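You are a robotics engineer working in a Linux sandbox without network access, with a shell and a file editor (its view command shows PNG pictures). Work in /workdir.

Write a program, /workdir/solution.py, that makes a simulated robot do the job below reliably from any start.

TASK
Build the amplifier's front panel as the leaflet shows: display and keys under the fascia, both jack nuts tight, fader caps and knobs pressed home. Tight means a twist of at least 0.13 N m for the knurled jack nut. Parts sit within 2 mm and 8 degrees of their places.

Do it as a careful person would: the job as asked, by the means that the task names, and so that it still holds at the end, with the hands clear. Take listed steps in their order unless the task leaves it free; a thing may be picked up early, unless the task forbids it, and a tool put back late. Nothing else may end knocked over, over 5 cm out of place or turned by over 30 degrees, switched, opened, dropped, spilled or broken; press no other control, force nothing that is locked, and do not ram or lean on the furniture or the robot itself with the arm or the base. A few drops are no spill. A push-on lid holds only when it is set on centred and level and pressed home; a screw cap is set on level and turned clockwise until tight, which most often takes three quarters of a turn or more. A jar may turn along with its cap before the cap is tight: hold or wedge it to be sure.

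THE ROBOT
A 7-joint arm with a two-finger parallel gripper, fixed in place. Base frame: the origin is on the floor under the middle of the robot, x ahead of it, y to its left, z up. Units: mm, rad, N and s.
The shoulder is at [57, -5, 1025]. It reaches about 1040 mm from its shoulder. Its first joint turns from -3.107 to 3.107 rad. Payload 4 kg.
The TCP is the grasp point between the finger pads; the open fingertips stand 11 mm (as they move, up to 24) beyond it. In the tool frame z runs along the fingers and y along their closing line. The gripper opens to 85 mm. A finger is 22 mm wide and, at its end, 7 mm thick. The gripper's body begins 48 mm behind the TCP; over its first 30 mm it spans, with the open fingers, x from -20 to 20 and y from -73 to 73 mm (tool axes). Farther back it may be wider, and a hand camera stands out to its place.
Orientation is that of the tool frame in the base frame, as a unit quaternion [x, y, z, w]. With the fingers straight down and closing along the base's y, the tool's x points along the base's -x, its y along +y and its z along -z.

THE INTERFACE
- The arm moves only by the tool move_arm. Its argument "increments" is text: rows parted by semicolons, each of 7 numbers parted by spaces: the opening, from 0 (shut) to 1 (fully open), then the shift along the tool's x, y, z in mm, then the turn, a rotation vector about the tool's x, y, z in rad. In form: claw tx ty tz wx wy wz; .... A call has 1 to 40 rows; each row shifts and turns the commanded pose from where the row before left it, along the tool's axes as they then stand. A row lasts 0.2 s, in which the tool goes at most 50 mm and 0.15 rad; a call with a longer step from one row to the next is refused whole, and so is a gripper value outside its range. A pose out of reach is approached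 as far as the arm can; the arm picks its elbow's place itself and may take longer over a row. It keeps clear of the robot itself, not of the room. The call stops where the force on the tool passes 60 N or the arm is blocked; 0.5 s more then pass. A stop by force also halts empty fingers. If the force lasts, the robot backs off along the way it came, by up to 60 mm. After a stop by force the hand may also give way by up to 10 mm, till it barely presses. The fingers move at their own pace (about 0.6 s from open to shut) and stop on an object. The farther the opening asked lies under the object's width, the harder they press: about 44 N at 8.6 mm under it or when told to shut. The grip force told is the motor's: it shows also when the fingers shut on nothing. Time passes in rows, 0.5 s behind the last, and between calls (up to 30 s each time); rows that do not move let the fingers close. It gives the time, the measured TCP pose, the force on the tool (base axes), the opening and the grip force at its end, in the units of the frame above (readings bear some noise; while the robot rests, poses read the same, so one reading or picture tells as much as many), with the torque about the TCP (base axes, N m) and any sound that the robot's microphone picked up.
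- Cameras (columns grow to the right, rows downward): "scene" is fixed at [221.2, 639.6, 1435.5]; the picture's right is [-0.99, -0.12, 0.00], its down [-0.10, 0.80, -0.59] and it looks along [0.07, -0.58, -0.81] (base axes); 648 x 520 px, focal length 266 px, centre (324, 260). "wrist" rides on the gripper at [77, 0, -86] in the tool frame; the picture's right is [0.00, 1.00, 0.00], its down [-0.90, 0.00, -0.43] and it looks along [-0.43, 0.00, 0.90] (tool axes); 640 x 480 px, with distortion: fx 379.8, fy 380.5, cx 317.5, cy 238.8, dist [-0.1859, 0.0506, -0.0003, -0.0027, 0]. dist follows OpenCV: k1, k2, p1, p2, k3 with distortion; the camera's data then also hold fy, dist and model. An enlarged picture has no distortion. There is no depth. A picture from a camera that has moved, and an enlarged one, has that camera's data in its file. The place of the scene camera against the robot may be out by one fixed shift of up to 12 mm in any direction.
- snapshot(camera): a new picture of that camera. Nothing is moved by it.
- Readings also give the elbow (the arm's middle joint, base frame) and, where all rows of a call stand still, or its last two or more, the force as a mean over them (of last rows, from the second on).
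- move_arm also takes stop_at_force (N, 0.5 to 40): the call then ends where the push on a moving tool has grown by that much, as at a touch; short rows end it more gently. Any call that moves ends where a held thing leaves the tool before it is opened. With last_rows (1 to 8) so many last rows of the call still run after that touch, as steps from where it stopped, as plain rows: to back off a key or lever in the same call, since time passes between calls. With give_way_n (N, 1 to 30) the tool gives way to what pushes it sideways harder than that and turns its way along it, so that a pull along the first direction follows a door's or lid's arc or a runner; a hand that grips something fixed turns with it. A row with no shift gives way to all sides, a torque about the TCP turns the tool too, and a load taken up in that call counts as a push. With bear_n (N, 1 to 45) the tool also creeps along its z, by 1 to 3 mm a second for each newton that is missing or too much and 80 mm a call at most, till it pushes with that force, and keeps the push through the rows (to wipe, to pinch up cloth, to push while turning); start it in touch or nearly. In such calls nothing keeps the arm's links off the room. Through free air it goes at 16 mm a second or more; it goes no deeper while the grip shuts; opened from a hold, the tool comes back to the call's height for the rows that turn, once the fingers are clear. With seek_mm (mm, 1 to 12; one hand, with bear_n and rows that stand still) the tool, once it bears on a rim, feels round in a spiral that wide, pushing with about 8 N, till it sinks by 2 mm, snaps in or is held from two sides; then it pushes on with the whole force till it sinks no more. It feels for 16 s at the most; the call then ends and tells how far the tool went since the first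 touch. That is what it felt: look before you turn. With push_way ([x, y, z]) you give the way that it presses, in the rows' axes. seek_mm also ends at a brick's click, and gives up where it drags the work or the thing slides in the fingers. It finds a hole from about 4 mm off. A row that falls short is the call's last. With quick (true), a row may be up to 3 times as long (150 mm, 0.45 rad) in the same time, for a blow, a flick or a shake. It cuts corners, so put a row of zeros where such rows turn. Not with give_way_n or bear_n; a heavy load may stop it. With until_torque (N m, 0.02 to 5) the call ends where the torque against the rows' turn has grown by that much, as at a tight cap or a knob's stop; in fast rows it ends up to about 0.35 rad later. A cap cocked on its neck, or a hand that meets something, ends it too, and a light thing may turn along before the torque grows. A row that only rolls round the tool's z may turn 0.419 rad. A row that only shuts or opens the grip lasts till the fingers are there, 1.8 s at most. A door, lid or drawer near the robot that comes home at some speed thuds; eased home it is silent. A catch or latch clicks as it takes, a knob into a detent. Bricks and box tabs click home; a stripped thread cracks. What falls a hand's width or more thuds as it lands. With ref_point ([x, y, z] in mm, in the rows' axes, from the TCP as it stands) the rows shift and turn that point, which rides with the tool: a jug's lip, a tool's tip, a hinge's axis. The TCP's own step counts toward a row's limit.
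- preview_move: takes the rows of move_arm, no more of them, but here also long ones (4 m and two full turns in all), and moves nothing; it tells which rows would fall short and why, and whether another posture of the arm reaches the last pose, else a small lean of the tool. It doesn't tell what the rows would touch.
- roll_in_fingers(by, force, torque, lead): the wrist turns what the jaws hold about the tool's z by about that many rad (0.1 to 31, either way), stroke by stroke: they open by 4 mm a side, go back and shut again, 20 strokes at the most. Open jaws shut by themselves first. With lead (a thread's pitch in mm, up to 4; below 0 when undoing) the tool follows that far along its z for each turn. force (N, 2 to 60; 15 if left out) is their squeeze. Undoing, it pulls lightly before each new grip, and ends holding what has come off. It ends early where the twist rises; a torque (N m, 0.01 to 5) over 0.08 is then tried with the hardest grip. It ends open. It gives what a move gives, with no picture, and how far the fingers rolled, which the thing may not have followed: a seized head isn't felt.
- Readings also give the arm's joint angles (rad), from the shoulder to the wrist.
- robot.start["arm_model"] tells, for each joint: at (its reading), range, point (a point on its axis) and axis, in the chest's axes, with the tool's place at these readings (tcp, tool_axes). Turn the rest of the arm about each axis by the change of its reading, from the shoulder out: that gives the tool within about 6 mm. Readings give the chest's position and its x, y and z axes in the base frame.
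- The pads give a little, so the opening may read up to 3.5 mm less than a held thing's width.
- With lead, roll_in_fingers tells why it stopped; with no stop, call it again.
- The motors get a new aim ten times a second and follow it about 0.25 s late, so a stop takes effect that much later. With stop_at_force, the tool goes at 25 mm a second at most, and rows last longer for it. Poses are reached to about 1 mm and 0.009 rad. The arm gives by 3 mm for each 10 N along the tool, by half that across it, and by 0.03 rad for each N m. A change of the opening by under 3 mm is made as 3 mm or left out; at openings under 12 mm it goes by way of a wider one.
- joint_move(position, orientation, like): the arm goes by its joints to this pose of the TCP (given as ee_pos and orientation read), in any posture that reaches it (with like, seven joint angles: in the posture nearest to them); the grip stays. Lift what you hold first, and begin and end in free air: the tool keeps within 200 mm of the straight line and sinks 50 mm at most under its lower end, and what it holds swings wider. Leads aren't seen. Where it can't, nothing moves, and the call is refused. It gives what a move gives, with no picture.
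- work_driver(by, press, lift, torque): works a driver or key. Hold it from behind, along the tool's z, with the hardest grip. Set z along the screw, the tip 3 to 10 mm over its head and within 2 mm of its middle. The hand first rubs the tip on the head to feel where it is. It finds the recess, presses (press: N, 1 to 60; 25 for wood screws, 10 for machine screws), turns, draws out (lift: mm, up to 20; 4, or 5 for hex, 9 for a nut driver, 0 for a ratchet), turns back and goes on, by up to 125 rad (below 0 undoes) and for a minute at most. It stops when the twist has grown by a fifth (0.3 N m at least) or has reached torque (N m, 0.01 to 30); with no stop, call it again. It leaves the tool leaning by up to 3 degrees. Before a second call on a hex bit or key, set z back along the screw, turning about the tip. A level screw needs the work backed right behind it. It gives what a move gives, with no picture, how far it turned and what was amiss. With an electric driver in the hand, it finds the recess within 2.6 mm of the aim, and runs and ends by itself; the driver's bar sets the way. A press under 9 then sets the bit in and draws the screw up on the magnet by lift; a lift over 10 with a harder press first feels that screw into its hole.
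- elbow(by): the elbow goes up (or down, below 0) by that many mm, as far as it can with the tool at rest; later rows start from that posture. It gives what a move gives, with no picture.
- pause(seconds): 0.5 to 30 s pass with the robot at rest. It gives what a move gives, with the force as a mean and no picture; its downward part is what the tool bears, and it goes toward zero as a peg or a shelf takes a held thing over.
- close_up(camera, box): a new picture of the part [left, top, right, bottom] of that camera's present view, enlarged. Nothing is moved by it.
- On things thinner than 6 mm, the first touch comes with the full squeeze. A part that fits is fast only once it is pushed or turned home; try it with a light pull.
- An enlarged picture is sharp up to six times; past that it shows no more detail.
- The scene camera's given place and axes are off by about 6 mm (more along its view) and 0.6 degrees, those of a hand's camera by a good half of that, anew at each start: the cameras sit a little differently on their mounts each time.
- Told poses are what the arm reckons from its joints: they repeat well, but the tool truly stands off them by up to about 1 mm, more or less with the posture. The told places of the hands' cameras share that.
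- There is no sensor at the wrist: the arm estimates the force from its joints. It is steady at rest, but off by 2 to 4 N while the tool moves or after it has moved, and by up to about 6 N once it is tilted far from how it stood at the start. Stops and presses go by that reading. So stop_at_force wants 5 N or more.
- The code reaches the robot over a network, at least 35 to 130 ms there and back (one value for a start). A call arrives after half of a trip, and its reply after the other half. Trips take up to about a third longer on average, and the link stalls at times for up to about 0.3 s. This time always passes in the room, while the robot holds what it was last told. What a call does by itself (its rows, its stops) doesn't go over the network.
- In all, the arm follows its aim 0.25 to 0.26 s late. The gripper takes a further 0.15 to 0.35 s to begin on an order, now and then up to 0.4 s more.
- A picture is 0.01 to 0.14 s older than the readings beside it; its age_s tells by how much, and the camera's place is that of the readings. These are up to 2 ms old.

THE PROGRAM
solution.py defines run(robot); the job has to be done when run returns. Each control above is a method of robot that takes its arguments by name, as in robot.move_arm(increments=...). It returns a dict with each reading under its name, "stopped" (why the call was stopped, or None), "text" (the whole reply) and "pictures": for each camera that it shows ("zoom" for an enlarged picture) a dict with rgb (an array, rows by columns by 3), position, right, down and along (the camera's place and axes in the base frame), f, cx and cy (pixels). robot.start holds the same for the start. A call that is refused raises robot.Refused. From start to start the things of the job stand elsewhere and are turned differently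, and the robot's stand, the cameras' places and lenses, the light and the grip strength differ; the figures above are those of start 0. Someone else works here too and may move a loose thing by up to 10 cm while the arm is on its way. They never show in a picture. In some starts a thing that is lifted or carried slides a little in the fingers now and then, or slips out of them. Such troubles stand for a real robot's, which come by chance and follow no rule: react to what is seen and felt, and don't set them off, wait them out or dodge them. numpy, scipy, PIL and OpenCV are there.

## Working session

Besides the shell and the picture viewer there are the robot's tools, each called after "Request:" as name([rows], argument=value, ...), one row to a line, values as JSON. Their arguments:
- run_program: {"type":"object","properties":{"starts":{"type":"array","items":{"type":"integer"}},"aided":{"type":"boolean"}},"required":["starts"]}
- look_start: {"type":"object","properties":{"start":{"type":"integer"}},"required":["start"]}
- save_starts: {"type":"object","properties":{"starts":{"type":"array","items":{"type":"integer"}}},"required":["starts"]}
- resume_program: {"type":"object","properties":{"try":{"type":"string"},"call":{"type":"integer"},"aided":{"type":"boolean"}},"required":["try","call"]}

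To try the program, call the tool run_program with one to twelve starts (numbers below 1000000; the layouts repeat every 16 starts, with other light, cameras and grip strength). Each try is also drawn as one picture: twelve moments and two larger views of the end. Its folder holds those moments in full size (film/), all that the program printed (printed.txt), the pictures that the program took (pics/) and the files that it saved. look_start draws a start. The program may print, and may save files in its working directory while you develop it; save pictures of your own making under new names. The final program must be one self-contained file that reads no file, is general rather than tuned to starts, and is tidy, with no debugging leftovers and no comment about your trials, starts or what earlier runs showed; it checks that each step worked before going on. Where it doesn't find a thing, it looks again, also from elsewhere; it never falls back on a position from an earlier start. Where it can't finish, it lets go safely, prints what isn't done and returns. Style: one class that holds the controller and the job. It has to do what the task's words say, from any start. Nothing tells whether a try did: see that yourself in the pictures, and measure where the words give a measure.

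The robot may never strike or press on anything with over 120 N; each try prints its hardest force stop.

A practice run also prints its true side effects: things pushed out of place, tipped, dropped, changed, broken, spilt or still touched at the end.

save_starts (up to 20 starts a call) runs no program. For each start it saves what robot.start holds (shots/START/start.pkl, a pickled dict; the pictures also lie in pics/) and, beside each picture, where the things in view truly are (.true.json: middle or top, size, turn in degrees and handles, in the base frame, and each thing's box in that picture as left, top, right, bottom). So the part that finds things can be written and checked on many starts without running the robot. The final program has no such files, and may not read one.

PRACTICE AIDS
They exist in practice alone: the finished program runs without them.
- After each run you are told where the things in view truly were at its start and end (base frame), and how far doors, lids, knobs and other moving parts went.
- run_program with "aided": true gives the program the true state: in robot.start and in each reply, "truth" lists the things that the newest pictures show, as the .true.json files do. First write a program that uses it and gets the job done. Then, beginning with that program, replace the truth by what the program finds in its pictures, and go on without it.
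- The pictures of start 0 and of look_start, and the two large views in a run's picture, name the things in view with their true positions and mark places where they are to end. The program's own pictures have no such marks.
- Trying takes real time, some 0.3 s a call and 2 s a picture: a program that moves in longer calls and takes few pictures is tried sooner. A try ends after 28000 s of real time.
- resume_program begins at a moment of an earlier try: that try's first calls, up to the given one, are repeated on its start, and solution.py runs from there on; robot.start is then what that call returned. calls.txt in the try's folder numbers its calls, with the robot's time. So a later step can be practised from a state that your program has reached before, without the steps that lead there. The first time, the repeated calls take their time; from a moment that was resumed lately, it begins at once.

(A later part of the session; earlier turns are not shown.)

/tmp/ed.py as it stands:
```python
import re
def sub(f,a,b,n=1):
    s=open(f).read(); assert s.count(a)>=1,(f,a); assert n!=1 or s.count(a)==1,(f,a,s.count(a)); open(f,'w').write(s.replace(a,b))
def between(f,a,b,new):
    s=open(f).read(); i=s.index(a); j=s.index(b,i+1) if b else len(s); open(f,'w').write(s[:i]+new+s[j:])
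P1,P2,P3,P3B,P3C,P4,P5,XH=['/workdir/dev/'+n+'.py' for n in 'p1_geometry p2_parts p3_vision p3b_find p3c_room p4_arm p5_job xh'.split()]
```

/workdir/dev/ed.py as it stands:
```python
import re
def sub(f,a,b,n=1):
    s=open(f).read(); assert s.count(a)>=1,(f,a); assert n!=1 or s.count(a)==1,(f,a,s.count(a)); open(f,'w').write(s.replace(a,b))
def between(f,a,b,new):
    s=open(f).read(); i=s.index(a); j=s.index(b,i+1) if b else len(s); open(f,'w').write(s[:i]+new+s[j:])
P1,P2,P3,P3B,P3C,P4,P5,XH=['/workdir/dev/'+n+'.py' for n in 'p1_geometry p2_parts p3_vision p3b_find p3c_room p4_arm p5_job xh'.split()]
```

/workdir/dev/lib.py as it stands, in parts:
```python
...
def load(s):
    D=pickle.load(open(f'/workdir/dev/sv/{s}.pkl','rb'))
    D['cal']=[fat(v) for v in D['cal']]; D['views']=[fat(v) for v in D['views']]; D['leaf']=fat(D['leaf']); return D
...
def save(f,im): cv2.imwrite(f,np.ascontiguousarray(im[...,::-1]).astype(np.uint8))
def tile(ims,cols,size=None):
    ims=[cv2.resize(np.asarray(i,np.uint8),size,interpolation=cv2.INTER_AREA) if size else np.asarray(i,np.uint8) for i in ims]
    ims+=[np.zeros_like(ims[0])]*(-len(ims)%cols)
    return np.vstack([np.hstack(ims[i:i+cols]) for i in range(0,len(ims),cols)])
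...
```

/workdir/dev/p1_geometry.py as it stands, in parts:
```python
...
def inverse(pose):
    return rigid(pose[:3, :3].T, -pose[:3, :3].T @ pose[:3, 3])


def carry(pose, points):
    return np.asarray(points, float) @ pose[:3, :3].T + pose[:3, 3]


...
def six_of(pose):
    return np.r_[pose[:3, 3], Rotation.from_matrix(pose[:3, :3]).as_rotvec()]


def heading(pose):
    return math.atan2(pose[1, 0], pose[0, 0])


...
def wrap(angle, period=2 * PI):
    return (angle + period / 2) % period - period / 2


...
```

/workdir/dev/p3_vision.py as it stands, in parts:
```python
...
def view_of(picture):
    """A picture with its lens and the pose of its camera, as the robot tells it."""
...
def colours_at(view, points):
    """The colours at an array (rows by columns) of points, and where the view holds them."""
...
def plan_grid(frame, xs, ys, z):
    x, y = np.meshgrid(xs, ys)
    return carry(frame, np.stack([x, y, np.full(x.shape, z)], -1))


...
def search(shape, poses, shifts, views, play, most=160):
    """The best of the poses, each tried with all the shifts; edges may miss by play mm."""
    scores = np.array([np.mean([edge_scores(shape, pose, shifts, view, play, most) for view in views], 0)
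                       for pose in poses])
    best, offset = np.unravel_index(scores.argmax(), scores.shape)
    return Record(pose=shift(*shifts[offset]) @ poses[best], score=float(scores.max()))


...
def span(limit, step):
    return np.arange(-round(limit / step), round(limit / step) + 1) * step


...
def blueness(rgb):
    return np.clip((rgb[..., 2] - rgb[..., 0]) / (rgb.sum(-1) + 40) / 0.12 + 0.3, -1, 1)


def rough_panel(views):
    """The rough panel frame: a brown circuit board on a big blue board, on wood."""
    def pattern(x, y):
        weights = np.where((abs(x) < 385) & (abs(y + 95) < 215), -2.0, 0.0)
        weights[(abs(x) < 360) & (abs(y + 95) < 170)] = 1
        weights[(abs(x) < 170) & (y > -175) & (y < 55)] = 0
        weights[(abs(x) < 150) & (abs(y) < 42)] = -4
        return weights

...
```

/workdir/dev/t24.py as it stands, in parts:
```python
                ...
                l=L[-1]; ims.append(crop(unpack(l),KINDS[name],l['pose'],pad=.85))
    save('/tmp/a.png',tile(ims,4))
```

```bash
cd /workdir && python - <<'E'
import json
t=json.load(open('shots/52/pics/000_scene.true.json'))
print(type(t)); 
ts=t if isinstance(t,list) else t.get('things',t)
for x in ts: print({k:v for k,v in x.items() if k in('name','centre','middle','yaw','turn')})
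print(ts[0])
E
```

```text
<class 'dict'>
{'name': 'fascia plate', 'centre': [581.0, 187.0, 766.0], 'yaw': -47.0}
{'name': 'display module', 'centre': [370.0, 185.0, 747.0], 'yaw': -39.0}
{'name': 'key cap', 'centre': [480.0, 517.0, 758.0], 'yaw': -52.0}
{'name': 'key cap', 'centre': [514.0, 480.0, 758.0], 'yaw': -47.0}
{'name': 'key cap', 'centre': [548.0, 443.0, 758.0], 'yaw': -42.0}
{'name': 'key cap', 'centre': [457.0, 461.0, 758.0], 'yaw': -52.0}
{'name': 'key cap', 'centre': [492.0, 406.0, 758.0], 'yaw': 148.0}
{'name': 'knurled jack nut', 'centre': [385.0, 414.0, 753.0], 'yaw': -47.0}
{'name': 'knurled jack nut', 'centre': [429.0, 367.0, 753.0], 'yaw': -47.0}
{'name': 'fader cap', 'centre': [436.0, 203.0, 756.0], 'yaw': -51.0}
{'name': 'fader cap', 'centre': [474.0, 163.0, 756.0], 'yaw': -47.0}
{'name': 'fader cap', 'centre': [511.0, 123.0, 756.0], 'yaw': -43.0}
{'name': 'fader cap', 'centre': [548.0, 82.0, 756.0], 'yaw': -51.0}
{'name': 'fader cap', 'centre': [566.0, 48.0, 756.0], 'yaw': -157.0}
{'name': 'tone knob', 'centre': [789.0, 73.0, 758.0], 'yaw': -47.0}
{'name': 'tone knob', 'centre': [830.0, -2.0, 758.0], 'yaw': 22.0}
{'name': 'fascia plate', 'centre': [581.0, 187.0, 766.0], 'size': [320.0, 88.0, 35.0], 'yaw': -47.0, 'tilt': 0, 'foot_top_z': [749.0, 784.0], 'box': [213, 238, 313, 343]}
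```

```bash
cd /workdir && cat > dev/t30.py <<'E'
exec(open('/workdir/dev/lib.py').read())
import multiprocessing as mp
def scene(s): return view_of(pickle.load(open(f'/workdir/shots/{s}/start.pkl','rb'))['pictures']['scene'])
def one(s):
    return rough_panel([scene(s)])
if __name__=='__main__':
    SS=sorted(int(s) for s in os.listdir('/workdir/shots'))
    cv2.setNumThreads(1)
    with mp.Pool(4) as p: R=dict(zip(SS,p.map(one,SS)))
    for s in SS:
        d=six_of(inverse(R[s%16])@R[s])
        if s<16 or np.abs(d[:2]).max()>25 or abs(d[5])>.05: print(s,s%16,R[s][:2,3],'%.0f'%np.degrees(heading(R[s])),d[:2],'%.2f'%d[5], 'bearing %.0f'%np.degrees(np.arctan2(R[s][1,3],R[s][0,3])), carry(inverse(R[s]),np.zeros(3))[:2])
    pickle.dump({s:R[s] for s in range(16)},open('/tmp/ref.pkl','wb'))
E
nproc; time python dev/t30.py; cp /tmp/ref.pkl dev/ref.pkl
```

```text
2
0 0 [606. 384.] -40 [0. 0.] 0.00 bearing 32 [-217.39 -683.69]
1 1 [618. 336.] -40 [0. 0.] 0.00 bearing 29 [-257.44 -654.63]
2 2 [300. 582.] 2 [0. 0.] 0.00 bearing 63 [-320.13 -571.18]
3 3 [708. 264.] -44 [0. 0.] 0.00 bearing 20 [-325.9  -681.72]
4 4 [708. 306.] -48 [0. 0.] 0.00 bearing 23 [-246.34 -730.9 ]
5 5 [642. 228.] -50 [0. 0.] 0.00 bearing 20 [-238.01 -638.36]
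6 6 [330. 540.] -6 [0. 0.] 0.00 bearing 59 [-271.75 -571.54]
7 7 [654. 264.] -42 [0. 0.] 0.00 bearing 22 [-309.37 -633.8 ]
8 8 [ 576. -174.] -84 [0. 0.] 0.00 bearing -17 [-233.26 -554.66]
9 9 [720. 252.] -48 [0. 0.] 0.00 bearing 19 [-294.5  -703.69]
10 10 [ 510. -342.] -96 [0. 0.] 0.00 bearing -34 [-286.82 -542.95]
11 11 [642. 354.] -42 [0. 0.] 0.00 bearing 29 [-240.23 -692.66]
12 12 [ 516. -288.] -90 [0. 0.] 0.00 bearing -29 [-288. -516.]
13 13 [636. 246.] -48 [0. 0.] 0.00 bearing 21 [-242.75 -637.25]
14 14 [684. 354.] -44 [0. 0.] 0.00 bearing 27 [-246.12 -729.79]
15 15 [ 552. -162.] -88 [0. 0.] 0.00 bearing -16 [-181.17 -546.01]
52 4 [ -60. -642.] -108 [  190.61 -1205.07] -1.05 bearing -95 [-629.12 -141.33]
1012 4 [690. 270.] -48 [ 14.71 -37.47] 0.00 bearing 21 [-261.05 -693.44]
1015 7 [666. 294.] -42 [-11.16  30.32] 0.00 bearing 24 [-298.21 -664.13]
1016 8 [ 594. -132.] -86 [-39.89  22.29] -0.03 bearing -13 [-173.11 -583.35]
1020 12 [ 510. -252.] -90 [-36.  -6.] 0.00 bearing -26 [-252. -510.]
1022 14 [684. 312.] -46 [ 29.18 -30.21] -0.03 bearing 25 [-250.71 -708.76]
1028 4 [684. 270.] -48 [ 10.69 -41.92] 0.00 bearing 22 [-257.04 -688.98]
1044 4 [684. 282.] -46 [  1.78 -33.89] 0.03 bearing 22 [-272.29 -687.92]
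1046 6 [324. 504.] -6 [ -2.2  -36.43] 0.00 bearing 57 [-269.54 -535.11]
1049 9 [720. 216.] -46 [ 26.75 -24.09] 0.03 bearing 17 [-344.78 -667.97]
1051 11 [ 228. -582.] -96 [ 318.64 -972.6 ] -0.94 bearing -69 [-554.98 -287.59]
1056 0 [576. 390.] -40 [-26.84 -14.69] 0.00 bearing 34 [-190.55 -669.  ]
1060 4 [666. 282.] -48 [-10.27 -47.27] 0.00 bearing 23 [-236.07 -683.63]
1062 6 [330. 570.] -6 [-3.14 29.84] 0.00 bearing 60 [-268.61 -601.37]
1065 9 [750. 192.] -52 [ 64.66 -17.85] -0.07 bearing 14 [-310.45 -709.22]
1066 10 [ 510. -390.] -96 [47.74  5.02] 0.00 bearing -37 [-334.55 -547.97]
real	0m38.165s
user	1m14.982s
sys	0m0.271s
```

```bash
cd /workdir && cat > /tmp/t.py <<'E'
__name__='x'
exec(open('/workdir/dev/t30.py').read())
ims=[]
for s in (52,1051,1065,1016):
    v=scene(s); xs=span(1020,6.0); pts=plan_grid(np.eye(4),xs,xs,758); rgb,clear=colours_at(v,pts)
    clear&=(carry(inverse(v.camera),pts)[...,2]>100)
    ims.append((rgb*clear[...,None],np.repeat((blueness(rgb)*clear*127+128)[...,None],3,2)))
save('/tmp/a.png',tile([a for a,b in ims]+[b for a,b in ims],4))
E
python /tmp/t.py; cat /tmp/harv.txt
```

```text
(no output)
```

View /tmp/a.png

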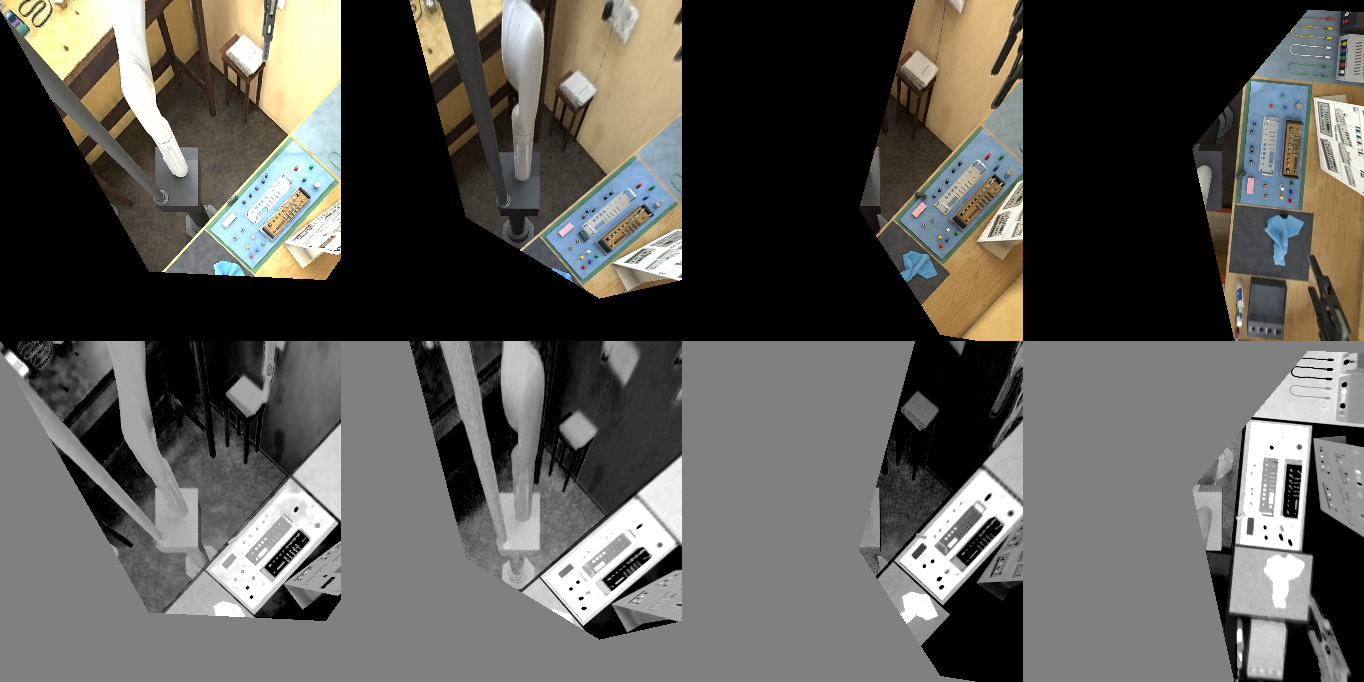

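```bash
cd /workdir && cat > /tmp/t.py <<'E'
__name__='x'
exec(open('/workdir/dev/t30.py').read())
REF=pickle.load(open('/workdir/dev/ref.pkl','rb'))
def mk(rim,pcb,ends):
    def pattern(x, y):
        weights = np.where((abs(x) < (385 if ends else 360)) & (abs(y + 95) < 215), -rim, 0.0)
        weights[(abs(x) < 360) & (abs(y + 95) < 170)] = 1
        weights[(abs(x) < 170) & (y > -175) & (y < 55)] = 0
        weights[(abs(x) < 150) & (abs(y) < 42)] = -pcb
        return weights
    return pattern
SS=sorted(int(s) for s in os.listdir('/workdir/shots'))
xs=span(1020,8.0); X,Y=np.meshgrid(xs,xs); pts=plan_grid(np.eye(4),xs,xs,758)
EV={}
for s in SS:
    v=scene(s); rgb,clear=colours_at(v,pts); clear&=(carry(inverse(v.camera),pts)[...,2]>100); EV[s]=(blueness(rgb)*clear).astype(np.float32)
x,y=np.meshgrid(span(490,8.),span(490,8.))
for par in ((2.,4,1),(0.8,4,1),(0.5,5,1),(1.,5,0),(0.,6,0)):
    pat=mk(*par); W=[]
    for a in np.radians(range(0,360,4)):
        w=pat(x*math.cos(a)+y*math.sin(a),y*math.cos(a)-x*math.sin(a)); W.append((a,w/np.abs(w).sum()))
    out=[]
    for s in SS:
        R=REF[s%16]; near=np.hypot(X-R[0,3],Y-R[1,3])<110; t=f=-9
        for a,w in W:
            sc=cv2.filter2D(EV[s],-1,w,borderType=cv2.BORDER_CONSTANT)
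            if abs(wrap(a-heading(R)))<0.35: t=max(t,sc[near].max()); f=max(f,sc[~near].max())
            else: f=max(f,sc.max())
        out.append((t/f,t,f,s))
    out.sort(); print(par,' '.join('%.2f(%.2f/%.2f s%d)'%o for o in out[:4]),flush=True)
E
time python /tmp/t.py
```

```text
(2.0, 4, 1) 0.99(0.39/0.39 s1051) 0.99(0.40/0.41 s52) 1.03(0.39/0.38 s1039) 1.03(0.42/0.41 s15)
(0.8, 4, 1) 1.11(0.56/0.51 s1039) 1.13(0.55/0.49 s1019) 1.14(0.64/0.56 s1065) 1.17(0.60/0.51 s1066)
(0.5, 5, 1) 1.05(0.62/0.59 s1039) 1.09(0.61/0.56 s1019) 1.12(0.71/0.63 s1065) 1.16(0.66/0.57 s1066)
(1.0, 5, 0) 1.00(0.58/0.58 s1039) 1.06(0.59/0.55 s1019) 1.12(0.67/0.60 s1065) 1.14(0.64/0.56 s15)
(0.0, 6, 0) 1.06(0.76/0.71 s1039) 1.10(0.73/0.66 s1019) 1.10(0.83/0.75 s1065) 1.12(0.77/0.68 s14)
real	1m29.515s
user	1m29.301s
sys	0m0.088s
```

```bash
cd /workdir && cat > /tmp/t.py <<'E'
__name__='x'
exec(open('/workdir/dev/t30.py').read())
REF=pickle.load(open('/workdir/dev/ref.pkl','rb'))
SS=sorted(int(s) for s in os.listdir('/workdir/shots'))
xs=span(1020,8.0); X,Y=np.meshgrid(xs,xs); pts=plan_grid(np.eye(4),xs,xs,765)
EV={}
for s in SS:
    v=scene(s); rgb,clear=colours_at(v,pts); clear&=(carry(inverse(v.camera),pts)[...,2]>100); EV[s]=(blueness(rgb)*clear).astype(np.float32)
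x,y=np.meshgrid(span(450,8.),span(450,8.))
def box(cx,cy,l,w): return lambda x,y:((abs(x-cx)<l/2)&(abs(y-cy)<w/2))*1.0
for name,B in (('3',[(-265,-95,170,320),(265,-95,170,320),(0,-220,340,70)]),('5',[(-265,-175,170,160),(265,-175,170,160),(-265,-15,170,160),(265,-15,170,160),(0,-220,340,70)])):
    W=[]
    for a in np.radians(range(0,360,4)):
        u,v=x*math.cos(a)+y*math.sin(a),y*math.cos(a)-x*math.sin(a)
        ws=[box(*b)(u,v) for b in B+[(0,0,320,96)]]; W.append((a,[w/w.sum() for w in ws]))
    out=[]
    for s in SS:
        R=REF[s%16]; near=np.hypot(X-R[0,3],Y-R[1,3])<110; t=f=-9
        for a,ws in W:
            sc=[cv2.filter2D(EV[s],-1,w,borderType=cv2.BORDER_CONSTANT) for w in ws]; sc=np.min(sc[:-1],0)-sc[-1]
            if abs(wrap(a-heading(R)))<0.35: t=max(t,sc[near].max()); f=max(f,sc[~near].max())
            else: f=max(f,sc.max())
        out.append((t/f,t,f,s))
    out.sort(); print(name,' '.join('%.2f(%.2f/%.2f s%d)'%o for o in out[:5]),flush=True)
E
time python /tmp/t.py
```

```text
3 0.89(1.29/1.45 s1039) 1.08(1.37/1.27 s1019) 1.11(1.45/1.31 s14) 1.16(1.38/1.19 s1056) 1.24(1.57/1.27 s1065)
5 0.96(1.26/1.31 s1039) 0.99(1.21/1.22 s1019) 1.15(1.37/1.19 s1030) 1.18(1.42/1.20 s14) 1.21(1.27/1.05 s1027)
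real	3m4.075s
user	3m3.848s
sys	0m0.072s
```

```bash
cd /workdir && cat > /tmp/t2.py <<'E'
__name__='x'
exec(open('/workdir/dev/t30.py').read())
ims=[]
for s in (1039,1019,14,1030):
    v=scene(s); xs=span(1020,6.0); pts=plan_grid(np.eye(4),xs,xs,758); rgb,clear=colours_at(v,pts)
    clear&=(carry(inverse(v.camera),pts)[...,2]>100)
    ims.append((rgb*clear[...,None],np.repeat((blueness(rgb)*clear*127+128)[...,None],3,2)))
save('/tmp/a.png',tile([a for a,b in ims]+[b for a,b in ims],4))
E
python /tmp/t2.py
```

```text
(no output)
```

View /tmp/a.png

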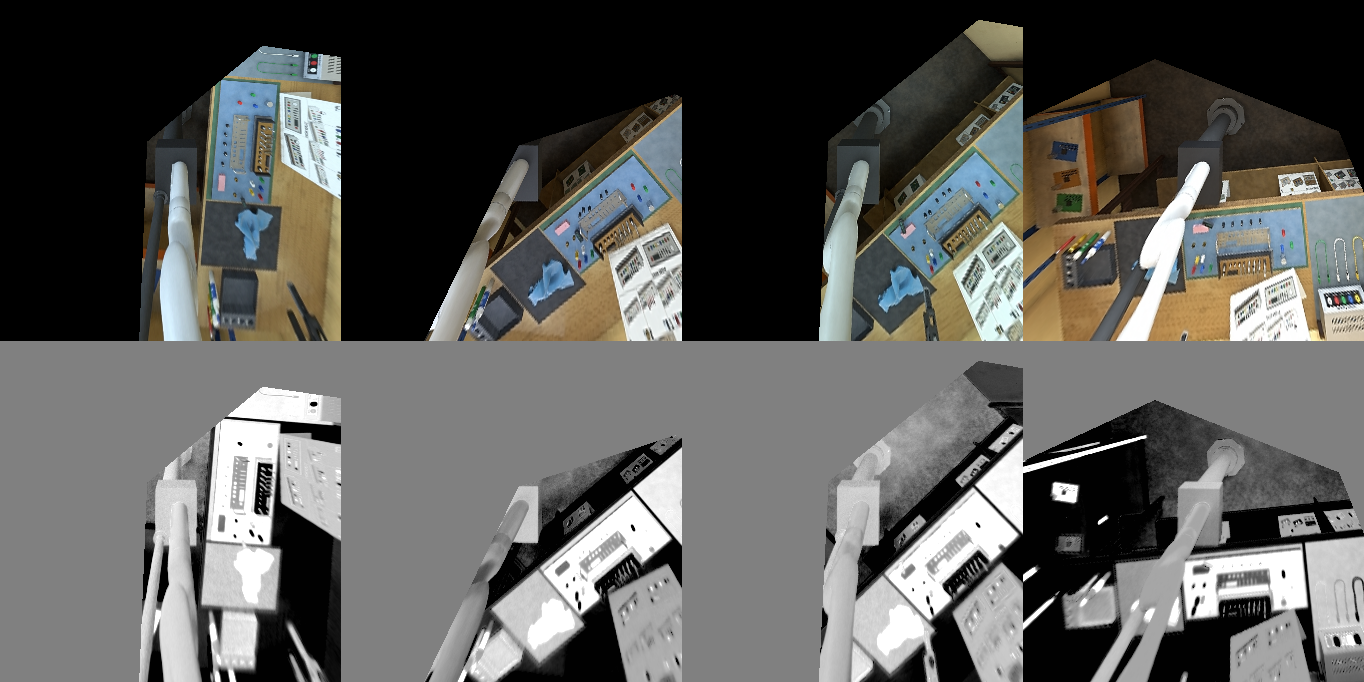

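```bash
cd /workdir && cat > /tmp/t.py <<'E'
__name__='x'
exec(open('/workdir/dev/t30.py').read())
REF=pickle.load(open('/workdir/dev/ref.pkl','rb'))
def mk(rim,pcb):
    def pattern(x, y):
        weights = np.where((abs(x) < 385) & (abs(y + 95) < 215), -rim, 0.0)
        weights[(abs(x) < 360) & (abs(y + 95) < 170)] = 1
        weights[(abs(x) < 170) & (y > -175) & (y < 55)] = 0
        weights[(abs(x) < 150) & (abs(y) < 42)] = -pcb
        return weights
    return pattern
SS=sorted(int(s) for s in os.listdir('/workdir/shots'))
xs=span(1020,8.0); X,Y=np.meshgrid(xs,xs); pts=plan_grid(np.eye(4),xs,xs,760)
x,y=np.meshgrid(span(490,8.),span(490,8.))
def test(par):
    pat=mk(*par[:2]); W=[]
    for a in np.radians(range(0,360,4)):
        w=pat(x*math.cos(a)+y*math.sin(a),y*math.cos(a)-x*math.sin(a)); W.append((a,w/np.abs(w).sum()))
    out=[]
    for s in SS:
        v=scene(s); rgb,clear=colours_at(v,pts); clear&=(carry(inverse(v.camera),pts)[...,2]>100)
        ev=(np.clip((rgb[..., 2] - rgb[..., 0]) / (rgb.sum(-1) + 40) / par[3] + par[2], -1, 1)*clear).astype(np.float32)
        R=REF[s%16]; near=np.hypot(X-R[0,3],Y-R[1,3])<110; t=f=-9
        for a,w in W:
            sc=cv2.filter2D(ev,-1,w,borderType=cv2.BORDER_CONSTANT)
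            u,vv=X*math.cos(a)+Y*math.sin(a),Y*math.cos(a)-X*math.sin(a)
            sc=sc*(vv>np.maximum(400,abs(u)))
            if abs(wrap(a-heading(R)))<0.35: t=max(t,sc[near].max()); f=max(f,sc[~near].max())
            else: f=max(f,sc.max())
        out.append((t/f,t,f,s))
    out.sort(); print(par,' '.join('%.2f(%.2f/%.2f s%d)'%o for o in out[:4]),flush=True)
import multiprocessing as mp
P=[mp.Process(target=lambda ps=ps:[test(p) for p in ps]) for ps in ([(.8,4,.3,.12),(.8,4,0,.08)],[(.8,4,0,.12),(.8,4,-.3,.08)])]
[p.start() for p in P];[p.join() for p in P]
E
time python /tmp/t.py
```

```text
(0.8, 4, 0.3, 0.12) 1.11(0.57/0.51 s1039) 1.12(0.55/0.49 s1019) 1.16(0.64/0.55 s1065) 1.19(0.60/0.50 s1066)
(0.8, 4, 0, 0.12) 1.19(0.61/0.51 s1065) 1.23(0.53/0.43 s1066) 1.32(0.56/0.43 s1017) 1.36(0.66/0.48 s1051)
(0.8, 4, 0, 0.08) 1.22(0.70/0.58 s1065) 1.29(0.66/0.51 s1051) 1.30(0.63/0.48 s1039) 1.31(0.64/0.49 s1066)
(0.8, 4, -0.3, 0.08) 1.25(0.69/0.55 s1065) 1.34(0.56/0.42 s1066) 1.38(0.70/0.51 s1051) 1.44(0.73/0.51 s1028)
real	0m37.568s
user	1m13.869s
sys	0m0.251s
```

```bash
cd /workdir && sed -i 's/            sc=sc\*(vv>np.maximum(400,abs(u)))/            sc=sc*(vv>np.maximum(400,abs(u))) if par[4] else sc/; s/<110/<250/; s/for ps in (.*$/for ps in ([(.8,4,-.15,.08,0),(.8,4,-.15,.08,1)],[(.6,4,-.15,.08,0),(.6,4,-.15,.08,1)])]/' /tmp/t.py && python /tmp/t.py
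```

```text
(0.6, 4, -0.15, 0.08, 0) 1.36(0.63/0.46 s1019) 1.42(0.68/0.48 s1039) 1.46(0.68/0.47 s1015) 1.49(0.69/0.46 s1063)
(0.8, 4, -0.15, 0.08, 0) 1.42(0.64/0.45 s1039) 1.43(0.62/0.44 s1019) 1.49(0.65/0.44 s1015) 1.53(0.64/0.42 s1062)
(0.6, 4, -0.15, 0.08, 1) 1.36(0.63/0.46 s1019) 1.42(0.68/0.48 s1039) 1.46(0.68/0.47 s1015) 1.49(0.69/0.46 s1063)
(0.8, 4, -0.15, 0.08, 1) 1.42(0.64/0.45 s1039) 1.43(0.62/0.44 s1019) 1.49(0.65/0.44 s1015) 1.53(0.64/0.42 s1062)
```

```bash
cd /workdir && grep -n blueness dev/p*.py && python - <<'E'
exec(open('/workdir/dev/ed.py').read())
sub(P3,"/ (rgb.sum(-1) + 40) / 0.12 + 0.3, -1, 1)","/ (rgb.sum(-1) + 40) / 0.08 - 0.15, -1, 1)")
sub(P3,"(abs(y + 95) < 215), -2.0, 0.0)","(abs(y + 95) < 215), -0.8, 0.0)")
E
python dev/t30.py | tail -n +17; cat > /tmp/t2.py <<'E'
__name__='x'
exec(open('/workdir/dev/t30.py').read())
SS=sorted(int(s) for s in os.listdir('/workdir/shots'))
for L in range(16):
    row=[]
    for s in SS:
        if s%16==L:
            im=pickle.load(open(f'/workdir/shots/{s}/start.pkl','rb'))['pictures']['wrist']['rgb'].astype(np.float32)
            m=im.reshape(-1,3).mean(0); g=im.mean(2); noise=np.median(abs(g-cv2.medianBlur(g,3))+0)*1.5; noise=np.mean(np.minimum(abs(g-cv2.GaussianBlur(g,(0,0),1)),6))
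            row.append('%d: %.0f b/r%.2f sat%.2f n%.1f'%(s,m.mean(),m[2]/m[0],(im.max(2)>253).mean(),noise))
    print(L,' | '.join(row))
E
python /tmp/t2.py
```

```text
dev/p3_vision.py:211:def blueness(rgb):
dev/p3_vision.py:229:        evidence = evidence + blueness(rgb) * clear * (carry(inverse(view.camera), points)[..., 2] > 100)
52 4 [684. 264.] -48 [ 19.17 -41.48] 0.00 bearing 21 [-261.5  -684.96]
1008 0 [576. 390.] -38 [-26.84 -14.69] 0.03 bearing 34 [-213.79 -661.95]
1012 4 [690. 270.] -48 [ 18.72 -33.01] 0.00 bearing 21 [-261.05 -693.44]
1016 8 [ 588. -132.] -84 [-40.52  16.32] 0.00 bearing -13 [-192.74 -570.98]
1017 9 [714. 222.] -48 [ 17.41 -25.16] -0.03 bearing 17 [-312.78 -679.15]
1020 12 [ 510. -252.] -90 [-36.  -6.] 0.00 bearing -26 [-252. -510.]
1022 14 [678. 318.] -44 [ 25.01 -25.9 ] 0.00 bearing 25 [-266.81 -699.73]
1028 4 [684. 264.] -48 [ 19.17 -41.48] 0.00 bearing 21 [-261.5  -684.96]
1038 14 [660. 336.] -44 [ -0.44 -25.45] 0.00 bearing 27 [-241.36 -700.17]
1044 4 [684. 276.] -48 [ 10.25 -33.45] 0.00 bearing 22 [-252.58 -692.99]
1046 6 [324. 510.] -6 [ -2.83 -30.46] 0.00 bearing 58 [-268.92 -541.07]
1049 9 [720. 216.] -46 [ 25.9  -25.01] 0.00 bearing 17 [-344.78 -667.97]
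1056 0 [576. 390.] -40 [-26.84 -14.69] 0.00 bearing 34 [-190.55 -669.  ]
1060 4 [666. 282.] -48 [ -6.25 -42.81] 0.00 bearing 23 [-236.07 -683.63]
1065 9 [738. 198.] -48 [ 51.35 -24.56] -0.03 bearing 15 [-346.68 -680.93]
1066 10 [ 504. -378.] -96 [36.43 -2.2 ] 0.00 bearing -37 [-323.25 -540.75]
0 0: 118 b/r0.89 sat0.02 n1.6 | 1008: 95 b/r1.00 sat0.00 n1.7 | 1024: 95 b/r0.95 sat0.00 n1.6 | 1040: 97 b/r0.84 sat0.00 n1.4 | 1056: 96 b/r1.02 sat0.00 n1.3
1 1: 100 b/r0.89 sat0.00 n1.4 | 1009: 89 b/r0.89 sat0.00 n1.6 | 1025: 101 b/r1.00 sat0.00 n2.1 | 1041: 128 b/r0.93 sat0.04 n1.6 | 1057: 106 b/r0.95 sat0.01 n1.4
2 2: 103 b/r0.96 sat0.00 n1.5 | 1010: 105 b/r0.85 sat0.01 n1.5 | 1026: 107 b/r1.03 sat0.02 n1.4 | 1042: 103 b/r0.91 sat0.00 n1.8 | 1058: 125 b/r0.97 sat0.02 n1.5
3 3: 102 b/r0.79 sat0.01 n1.5 | 1011: 96 b/r0.82 sat0.01 n1.6 | 1027: 98 b/r0.88 sat0.00 n1.8 | 1043: 126 b/r0.92 sat0.04 n1.8 | 1059: 132 b/r0.95 sat0.04 n2.0
4 4: 85 b/r1.05 sat0.00 n1.9 | 52: 100 b/r0.94 sat0.01 n1.1 | 1012: 93 b/r0.87 sat0.00 n1.8 | 1028: 99 b/r1.04 sat0.00 n1.9 | 1044: 102 b/r0.86 sat0.01 n1.8 | 1060: 118 b/r1.02 sat0.02 n1.7
5 5: 102 b/r0.85 sat0.01 n2.0 | 1013: 93 b/r0.97 sat0.00 n1.3 | 1029: 124 b/r1.04 sat0.03 n1.9 | 1045: 114 b/r0.89 sat0.00 n1.2 | 1061: 83 b/r0.94 sat0.00 n1.0
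6 6: 104 b/r0.96 sat0.00 n1.9 | 1014: 87 b/r0.95 sat0.00 n1.3 | 1030: 91 b/r0.89 sat0.00 n1.4 | 1046: 105 b/r0.92 sat0.00 n1.3 | 1062: 107 b/r0.83 sat0.01 n1.3
7 7: 110 b/r0.84 sat0.01 n1.4 | 1015: 125 b/r1.04 sat0.01 n1.6 | 1031: 90 b/r0.89 sat0.00 n1.5 | 1047: 111 b/r0.97 sat0.01 n1.7 | 1063: 101 b/r1.01 sat0.00 n1.5
8 8: 102 b/r0.99 sat0.00 n1.8 | 1016: 118 b/r1.07 sat0.00 n1.6 | 1032: 115 b/r0.89 sat0.03 n1.6 | 1048: 106 b/r0.95 sat0.01 n1.7 | 1064: 111 b/r0.85 sat0.00 n1.8
9 9: 128 b/r0.93 sat0.04 n1.8 | 1017: 93 b/r0.88 sat0.00 n1.5 | 1033: 113 b/r0.95 sat0.01 n1.7 | 1049: 73 b/r0.90 sat0.00 n1.4 | 1065: 112 b/r0.87 sat0.01 n1.6
10 10: 109 b/r0.98 sat0.00 n1.8 | 1018: 117 b/r0.89 sat0.00 n1.4 | 1034: 131 b/r1.03 sat0.03 n1.7 | 1050: 94 b/r0.94 sat0.00 n1.6 | 1066: 110 b/r1.01 sat0.02 n1.8
11 11: 97 b/r0.84 sat0.01 n1.6 | 1019: 84 b/r1.00 sat0.00 n1.6 | 1035: 97 b/r0.93 sat0.00 n1.0 | 1051: 122 b/r1.00 sat0.02 n1.1
12 12: 95 b/r0.91 sat0.00 n1.8 | 1020: 124 b/r0.94 sat0.00 n2.1 | 1036: 114 b/r0.85 sat0.02 n1.5 | 1052: 119 b/r0.81 sat0.02 n1.7
13 13: 107 b/r0.93 sat0.00 n1.4 | 1021: 124 b/r1.02 sat0.01 n1.3 | 1037: 108 b/r1.01 sat0.01 n1.3 | 1053: 117 b/r0.95 sat0.02 n1.5
14 14: 107 b/r1.01 sat0.01 n1.4 | 1022: 116 b/r0.80 sat0.03 n1.3 | 1038: 106 b/r0.88 sat0.01 n1.3 | 1054: 113 b/r0.99 sat0.00 n1.2
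15 15: 131 b/r1.03 sat0.01 n2.1 | 1023: 93 b/r0.95 sat0.00 n1.9 | 1039: 113 b/r1.00 sat0.00 n1.4 | 1055: 111 b/r0.94 sat0.00 n1.6
```

```bash
cd /workdir && sed -n '/== 7 nut/,$p' runs/022_start57/notes.txt | grep -v "^    id" | cut -c1-330 | head -120
```

```text
== 7 nut 1 call 239 log 58 t 303.4 cpu 15
  plan 0.37 18 lean 0.00 0.00 roll 0.10 0.01 tip [0.  0.  2.5] to [-116.   -22.    38.8]
  take 0.80 [-0.28  0.12  0.  ]
  grip 18.0 [-0.15  0.    0.34 -0.   -0.1  -0.  ] [0.7, 0.3, 0.9]
  held 0.57/43 0.56/42 0.43/32 [ 0.03  0.08 -0.    0.47  0.32 -0.12]
  panel 0.92 180 [ 0.22  0.16  0.44 -0.47  0.94  0.11]
  push -0.6,-0.2,11.7 F0,0,0 | -0.6,-0.1,8.6 F0,1,0 | 0.3,-0.2,6.5 F0,1,0 | -0.4,-0.2,5.8 F-0,1,0 | -0.4,-0.2,5.8 F0,0,3 | -0.3,-0.1,5.8 F-1,-1,6 | -0.3,-0.1,5.8 F-2,-3,11
  stroke 2.28 lean 0.00 roll 1.09
  turn 2.28 w 18.0 49.9 [-1.3, -0.1, 4.6] 343.7 twist 0.02
  turn 2.28 w 17.6 50.1 [0.0, -0.9, 2.4] 349.6 twist -0.07
  turn 2.28 w 17.6 50.2 [1.7, -2.2, 2.2] 355.7 twist -0.07
  turn 2.28 w 18.0 49.9 [-0.6, -2.5, 1.4] 361.3 twist -0.06
  turn 2.28 w 18.0 50.1 [-1.8, -0.3, 0.3] 366.8 twist 0.05
  turn 2.28 w 18.0 49.5 [-2.3, -0.4, 0.4] 372.6 twist -0.11
  turn 2.28 w 17.6 49.6 [-0.5, 0.8, 1.6] 378.4 twist 0.01
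  turn 2.28 w 17.6 49.7 [-0.1, -0.9, 0.1] 384.1 twist -0.03
  turn 2.28 w 18.0 49.9 [-1.0, -2.2, 2.4] 389.8 twist 0.09
  turn 2.28 w 18.0 49.7 [1.3, -0.7, 0.2] 395.7 twist -0.03
  turn 2.28 w 18.0 49.1 [0.5, -1.1, 1.3] 401.5 twist -0.02
  turn 2.28 w 17.6 49.4 [-1.9, -1.2, 1.1] 407.2 twist 0.00
  turn 2.28 w 17.6 49.9 [0.1, 0.5, 1.3] 413.9 twist -0.04
  turn 2.28 w 17.6 49.4 [-1.2, -1.0, 0.3] 419.4 twist -0.08
  turn 2.28 w 18.0 50.1 [0.1, -0.7, 1.4] 425.1 twist 0.10
  turn 2.28 w 18.0 49.4 [-0.3, 0.3, 1.1] 430.7 twist -0.03
  turn 2.28 w 17.6 49.8 [-3.4, 2.1, 1.2] 437.1 twist 0.10
  turn 2.28 w 17.6 49.3 [-2.0, -0.6, 3.3] 442.9 twist -0.01
  turn 0.00 w 17.6 50.0 [-2.3, 0.7, 0.0] 447.1 twist 0.08
  tight 5:
  turn 0.00 w 17.6 49.3 [2.7, 1.9, 0.6] 452.7 twist -0.13
  tight 2:
  spy (-75.0, 792.0)
  turn 2.28 w 17.6 49.2 [-2.1, 0.1, -0.3] 458.1 twist 0.24
  turn 2.28 w 17.6 49.3 [-0.9, 0.6, 0.8] 463.8 twist 0.16
  turn 2.28 w 17.6 49.7 [-1.0, 0.9, 1.1] 469.7 twist -0.01
  spy (-75.0, 792.0)
  panel 1.00 64 [-0.22 -0.06  0.21 -0.59  0.76  1.95]
  check 0.79 [-0.03 -0.05 -0.66  1.15 -0.14  0.03]
== 8 nut 2 call 300 log 65 t 476.9 cpu 17
  plan 1.03 18 lean 0.09 0.09 roll -0.00 -0.21 tip [0.  0.  4.5] to [116.  -22.   38.8]
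  take 0.59 [-0.12  0.14 -0.  ]
  grip 17.6 [ 0.06 -0.   -0.05  0.   -1.77 -0.  ] [-0.3, 1.0, 0.1]
  posture [ 0.16  0.04  0.81  0.02 -0.77  0.08  0.2 ]
  held 0.51/38 0.51/38 0.51/38 [-0.04 -0.13 -0.11 -0.36  0.59 -0.08]
  panel 0.79 139 [-0.35  0.47  0.47  0.32  0.01  1.05]
  push -0.3,0.1,11.3 F0,0,0 | 0.5,0.1,9.1 F0,-1,-1 | 0.7,0.0,5.9 F0,-1,-1 | 0.6,-0.1,5.9 F2,-1,1 | 0.6,-0.1,5.9 F2,-1,4 | 0.5,0.0,5.9 F1,-2,6 | 0.5,0.0,5.9 F1,-4,9
  stroke 1.68 lean 0.12 roll 0.86
  turn 1.68 w 18.0 50.4 [-0.7, -0.2, 3.7] 526.8 twist -0.04
  turn 1.68 w 18.0 50.2 [1.4, 0.4, 2.3] 534.1 twist -0.04
  turn 1.68 w 17.6 49.8 [3.0, 0.6, 4.6] 541.7 twist 0.04
  turn 1.68 w 18.0 49.7 [1.3, 0.1, 4.5] 549.0 twist 0.02
  turn 1.68 w 18.0 49.8 [2.5, 1.3, 3.0] 556.6 twist 0.03
  turn 1.68 w 17.6 49.9 [4.3, 0.0, 0.4] 564.0 twist 0.03
  turn 1.68 w 17.6 50.5 [5.8, 1.7, 1.3] 571.8 twist 0.07
  turn 1.68 w 18.0 49.4 [5.0, 2.5, 0.3] 579.4 twist 0.03
  turn 1.68 w 18.0 49.6 [5.3, 2.0, 0.0] 587.2 twist 0.04
  turn 1.68 w 17.6 50.4 [5.5, 2.2, 0.4] 594.8 twist -0.01
  turn 1.68 w 18.0 49.7 [5.6, 2.8, 0.2] 602.5 twist 0.01
  turn 1.68 w 18.0 49.6 [4.3, 2.9, 1.4] 610.1 twist 0.07
  turn 1.68 w 18.0 50.2 [5.1, 2.1, 0.3] 617.8 twist 0.02
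  turn 1.68 w 17.6 50.3 [5.4, 1.0, 0.1] 625.4 twist 0.04
  turn 1.68 w 17.6 50.2 [5.6, -0.2, 0.3] 633.1 twist -0.03
  turn 1.68 w 18.0 49.7 [4.3, -2.6, 0.0] 640.7 twist 0.12
  ** call 351 move_arm stopped in row 20: the held thing left the tool; the commanded pose is now the measured one w 0.0 [776.1, 133.6, 817.4]
  turn 1.68 w 0.0 37.9 [0.9, 3.2, -1.0] 647.5 twist -0.12
  spy (165.0, 795.0)
  turn 1.68 w 0.0 39.6 [12.0, -3.0, 0.1] 653.5 twist 0.18
  turn 1.68 w 0.0 39.5 [-0.1, 0.1, 3.4] 661.6 twist 0.04
  turn 1.68 w 0.0 37.6 [2.3, 0.1, 1.9] 668.8 twist -0.01
  spy (63.0, 794.0)
  panel 0.25 23 [ 0.65 -8.72  0.01  0.01  0.04 -0.21]
  check 0.12 [-0.02  0.01  3.73 -0.12 -0.15  0.01]
stock bla-fad~(-414,-19)0.25 bla-fad(-127,-207)0.85 bla-fad(-14,-211)0.82 bla-fad(-81,-208)0.81 bla-fad(109,-225)0.85 red-ton(239,-136)0.82 bla-fad(54,-226)0.81 gre-ton(290,-78)0.80 sil-vol(245,20)0.78 blu-ton(224,-57)0.68 whi-key~(141,-64)0.58 whi-key~(153,-65)0.41 whi-key~(95,-62)0.30
stock bla-fad~(-413,-17)0.25 bla-fad(-126,-207)0.84 bla-fad(-80,-208)0.82 bla-fad(-15,-211)0.78 bla-fad(109,-226)0.87 bla-fad(54,-226)0.85 red-ton(239,-137)0.84 gre-ton(290,-77)0.82 sil-vol(245,20)0.73 blu-ton(224,-58)0.68 whi-key(141,-65)0.54 whi-key~(124,-62)0.39 whi-key(158,-64)0.35 whi-key(100,-64)0.31
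stock bla-fad(-417,-17)0.27 bla-fad(-126,-207)0.87 bla-fad(-80,-208)0.82 bla-fad(109,-226)0.87 bla-fad(54,-226)0.82 bla-fad(-16,-210)0.81 red-ton(240,-137)0.84 bla-fad(81,-61)0.39 sil-vol(245,20)0.72 gre-ton(290,-78)0.69 blu-ton(224,-57)0.64 whi-key(150,-69)0.28 whi-key~(128,-64)0.27
```

```bash
cd /workdir && awk '$1>=326 && $1<=360' runs/022_start57/joints.txt | cut -d' ' -f1,2,4-
```

```text
326 510.7 0.185 1.204 0.014 0.51 0.005 1.34 -0.202 779.3 128.4 822.3 17.6 -4.3 1.9 1.1
327 512.7 0.183 1.206 0.012 0.506 0.005 1.344 -0.201 779.7 127.8 822.1 22.3 -1.4 1.0 0.4
328 514.1 0.185 1.187 0.014 0.445 0.005 1.424 -0.199 779.4 128.1 854.7 22.3 -0.6 0.3 1.5
329 515.3 0.185 1.187 0.014 0.443 0.005 1.424 -0.199 779.5 128.0 854.7 29.5 -0.6 0.3 1.5
330 518.3 0.103 1.216 -0.169 0.45 0.075 1.398 0.817 780.6 126.5 837.1 29.5 1.1 0.6 -0.4
331 519.5 0.103 1.216 -0.169 0.454 0.077 1.396 0.819 780.3 126.5 836.6 24.4 1.3 1.2 1.0
332 520.3 0.101 1.218 -0.169 0.475 0.077 1.372 0.819 780.1 126.0 828.3 24.4 -0.2 1.1 0.7
333 521.1 0.099 1.225 -0.173 0.457 0.072 1.388 0.822 780.0 126.4 828.8 24.4 -1.2 1.5 0.2
334 522.4 0.094 1.22 -0.175 0.501 0.07 1.34 0.815 780.2 126.5 820.0 24.4 -1.0 0.0 0.6
335 526.8 0.257 1.225 0.182 0.478 -0.073 1.37 -0.887 779.4 129.7 818.9 18.0 -0.7 -0.2 3.7
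336 534.1 0.258 1.223 0.183 0.483 -0.075 1.367 -0.885 779.0 130.1 818.5 18.0 1.4 0.4 2.3
337 541.7 0.257 1.223 0.183 0.485 -0.077 1.363 -0.885 778.8 130.2 818.0 17.6 3.0 0.6 4.6
338 549.0 0.26 1.21 0.185 0.517 -0.08 1.339 -0.885 778.2 130.4 818.2 18.0 1.3 0.1 4.5
339 556.6 0.262 1.216 0.192 0.501 -0.084 1.353 -0.885 778.1 130.6 817.8 18.0 2.5 1.3 3.0
340 564.0 0.264 1.21 0.194 0.52 -0.086 1.337 -0.885 777.9 130.7 817.1 17.6 4.3 0.0 0.4
341 571.8 0.265 1.21 0.197 0.524 -0.086 1.333 -0.88 777.8 130.8 816.6 17.6 5.8 1.7 1.3
342 579.4 0.267 1.208 0.201 0.525 -0.091 1.335 -0.88 777.5 131.2 817.3 18.0 5.0 2.5 0.3
343 587.2 0.265 1.21 0.199 0.52 -0.091 1.339 -0.881 777.6 131.0 817.3 18.0 5.3 2.0 0.0
344 594.8 0.265 1.208 0.197 0.529 -0.091 1.333 -0.883 776.4 131.9 816.0 17.6 5.5 2.2 0.4
345 602.5 0.267 1.204 0.197 0.538 -0.091 1.325 -0.883 776.3 132.0 815.7 18.0 5.6 2.8 0.2
346 610.1 0.269 1.203 0.199 0.541 -0.091 1.323 -0.883 775.9 132.3 815.8 18.0 4.3 2.9 1.4
347 617.8 0.267 1.204 0.201 0.538 -0.093 1.326 -0.876 775.7 131.3 815.5 18.0 5.1 2.1 0.3
348 625.4 0.269 1.196 0.202 0.559 -0.094 1.311 -0.873 775.2 130.8 815.0 17.6 5.4 1.0 0.1
349 633.1 0.265 1.203 0.202 0.543 -0.098 1.323 -0.871 775.3 129.8 814.6 17.6 5.6 -0.2 0.3
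350 640.7 0.265 1.196 0.204 0.557 -0.094 1.314 -0.869 775.0 126.9 815.8 18.0 4.3 -2.6 0.0
351 647.5 0.143 1.14 -0.072 0.684 0.023 1.182 0.295 776.1 133.6 817.4 0.0 0.9 3.2 -1.0
353 653.5 0.248 1.22 0.183 0.499 -0.072 1.333 -0.878 785.8 121.7 816.9 0.0 12.0 -3.0 0.1
354 661.6 0.251 1.218 0.183 0.499 -0.075 1.351 -0.883 779.9 125.5 817.7 0.0 -0.1 0.1 3.4
355 668.8 0.253 1.22 0.187 0.494 -0.075 1.356 -0.885 779.4 125.6 817.6 0.0 2.3 0.1 1.9
357 670.2 0.253 1.22 0.183 0.494 -0.08 1.356 -0.883 779.0 127.5 817.2 24.4 0.8 0.0 2.6
358 671.6 0.248 1.204 0.185 0.426 -0.079 1.447 -0.883 777.3 127.7 849.3 24.0 0.8 0.7 0.4
359 675.2 0.22 1.138 -0.031 0.489 0.119 1.412 0.506 774.7 137.5 876.7 85.2 0.1 0.1 0.6
```

```bash
cd /workdir && cat > dev/t31.py <<'E'
import glob,re,sys,numpy as np
np.set_printoptions(precision=1,suppress=True,linewidth=200)
for d in sorted(glob.glob(f'/workdir/runs/{sys.argv[1]}_*')):
    try: J={r[1]:r for r in np.loadtxt(d+'/joints.txt')}
    except Exception: continue
    txt=open(d+'/notes.txt').read()
    for blk in txt.split('  stroke ')[1:]:
        blk=blk.split('==')[0]
        ts=[float(m) for m in re.findall(r'turn (?!0\.00).*\] ([\d.]+) twist',blk)]
        R=np.array([J[t] for t in ts]); 
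        if not len(R): continue
        p=re.search(r'panel.*',blk)
        print(d[-7:],blk.split('\n')[0],len(R),'drift',R[-3:,10:12].mean(0)-R[:2,10:12].mean(0),'F',R[:2,14:16].mean(0),R[12:16,14:16].mean(0),'elb %.2f'%R[0,6],p and p.group(0))
E
python dev/t31.py 022
```

```text
start48 2.28 lean 0.00 roll -0.32 22 drift [ 0.  -0.5] F [-1.  0.] [1.  0.1] elb 1.18 panel 1.00 65 [-0.06 -0.41  0.11 -0.13  0.35  0.86]
start48 2.28 lean 0.00 roll 0.16 22 drift [-0.1  0.4] F [-1.6  0.6] [-1.5  0.8] elb 0.85 panel 0.94 77 [ 0.41 -0.28  0.06  0.07 -0.13 -0.54]
start50 2.28 lean 0.00 roll 1.13 22 drift [-0.9 -0.2] F [ 0.6 -0.7] [-0.6 -0.7] elb 1.35 panel 1.00 65 [ 0.19 -0.33  0.13 -0.19  0.43  1.17]
start50 2.28 lean 0.00 roll 0.34 22 drift [-0.2  0.2] F [ 0.7 -1.6] [ 1.3 -0.6] elb 0.81 panel 0.83 68 [ 0.09 -0.61  0.01  0.06 -0.01  0.96]
start51 2.28 lean 0.00 roll 1.15 22 drift [-0.8  0.4] F [3.4 1.8] [ 0.1 -0.4] elb 1.06 panel 0.95 61 [-0.05 -0.83  0.24 -0.47  0.62  1.44]
start51 1.20 lean 0.15 roll 0.03 42 drift [-2.5 -7. ] F [0.6 0.6] [8.9 2.8] elb 0.48 panel 0.51 42 [-2.47 -5.42  0.02 -0.06 -0.09 -0.65]
start53 2.28 lean 0.00 roll 1.16 21 drift [0.  0.1] F [-1.6 -2. ] [-0.8 -1.9] elb 1.42 panel 1.00 64 [-0.09 -0.15  0.21 -0.52  0.51  1.25]
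start53 2.28 lean 0.00 roll 0.21 21 drift [0.1 0.2] F [1.8 1.1] [ 1.3 -0.6] elb 1.05 panel 0.74 60 [ 0.64 -0.32  0.08 -0.22 -0.52 -0.38]
start54 2.28 lean 0.00 roll 1.14 21 drift [-0.8  0.1] F [-0.8  0.5] [2.2 0.2] elb 1.49 panel 1.00 64 [-0.11 -0.2   0.12 -0.15  0.31  0.96]
start54 2.16 lean 0.00 roll 0.07 22 drift [-0.2  0.4] F [1.1 3. ] [1.  1.7] elb 1.10 panel 0.85 70 [-0.56 -0.35  0.02  0.12  0.16  0.97]
start55 2.28 lean 0.00 roll -0.20 21 drift [-0.1  0.6] F [ 0.5 -0.3] [ 1.3 -0.7] elb 1.30 panel 1.00 66 [-1.1  -0.36  0.23 -0.59  0.51  1.56]
start55 2.28 lean 0.00 roll 0.25 21 drift [0.1 0.2] F [-0.6  1.1] [-0.7  1.5] elb 0.73 panel 0.88 72 [ 0.16 -0.59  0.12 -0.17 -0.35 -0.35]
start57 2.28 lean 0.00 roll 1.09 21 drift [-0.1  0.3] F [-0.7 -0.5] [-0.3 -0.2] elb 1.05 panel 1.00 64 [-0.22 -0.06  0.21 -0.59  0.76  1.95]
start57 1.68 lean 0.12 roll 0.86 20 drift [ 2.5 -5.6] F [0.3 0.1] [5.1 0.1] elb 0.48 panel 0.25 23 [ 0.65 -8.72  0.01  0.01  0.04 -0.21]
start59 2.28 lean 0.00 roll 1.11 22 drift [-0.5  0.8] F [-2.2 -0.8] [ 1.  -0.9] elb 1.04 panel 1.00 64 [ 0.35 -0.09 -0.01  0.25 -0.09  0.57]
start59 1.56 lean 0.03 roll 0.00 29 drift [-0.3 -0.3] F [0.9 0.7] [4.9 1.1] elb 0.47 panel 0.98 80 [-0.32 -0.34  0.03 -0.12 -0.14 -0.07]
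start61 2.28 lean 0.00 roll -0.19 23 drift [0.  0.5] F [-1.1 -1.6] [-1.1 -3.5] elb 1.33 panel 0.97 62 [ 0.51 -0.1  -0.02  0.23 -0.22  0.57]
start61 2.28 lean 0.00 roll 0.05 21 drift [1.2 2. ] F [-4.4 -2.4] [-2.2 -2.8] elb 0.95 panel 0.84 69 [ 0.48 -0.17  0.02 -0.17 -0.31 -1.35]
start62 2.28 lean 0.00 roll 1.16 21 drift [0.2 0.1] F [ 1.  -0.7] [ 0.9 -0.6] elb 0.99 panel 1.00 66 [ 0.06 -0.43  0.25 -0.53  0.65  1.35]
start62 1.20 lean 0.03 roll 0.05 36 drift [ 0.1 -0.8] F [1.2 1.4] [3.  1.3] elb 0.45 panel 0.90 73 [-0.26 -1.   -0.02  0.22 -0.05 -0.65]
start63 2.28 lean 0.00 roll 1.10 21 drift [-0.5  0.1] F [-0.4  0.2] [-1.6  2.1] elb 1.82 panel 1.00 65 [ 0.27 -0.27  0.22 -0.51  0.83  1.96]
start63 2.28 lean 0.00 roll 0.32 22 drift [1.3 0.9] F [-3.6  0.8] [-4.9 -0.4] elb 1.46 panel 0.89 73 [-0.15 -0.29 -0.03  0.34  0.28  0.7 ]
```

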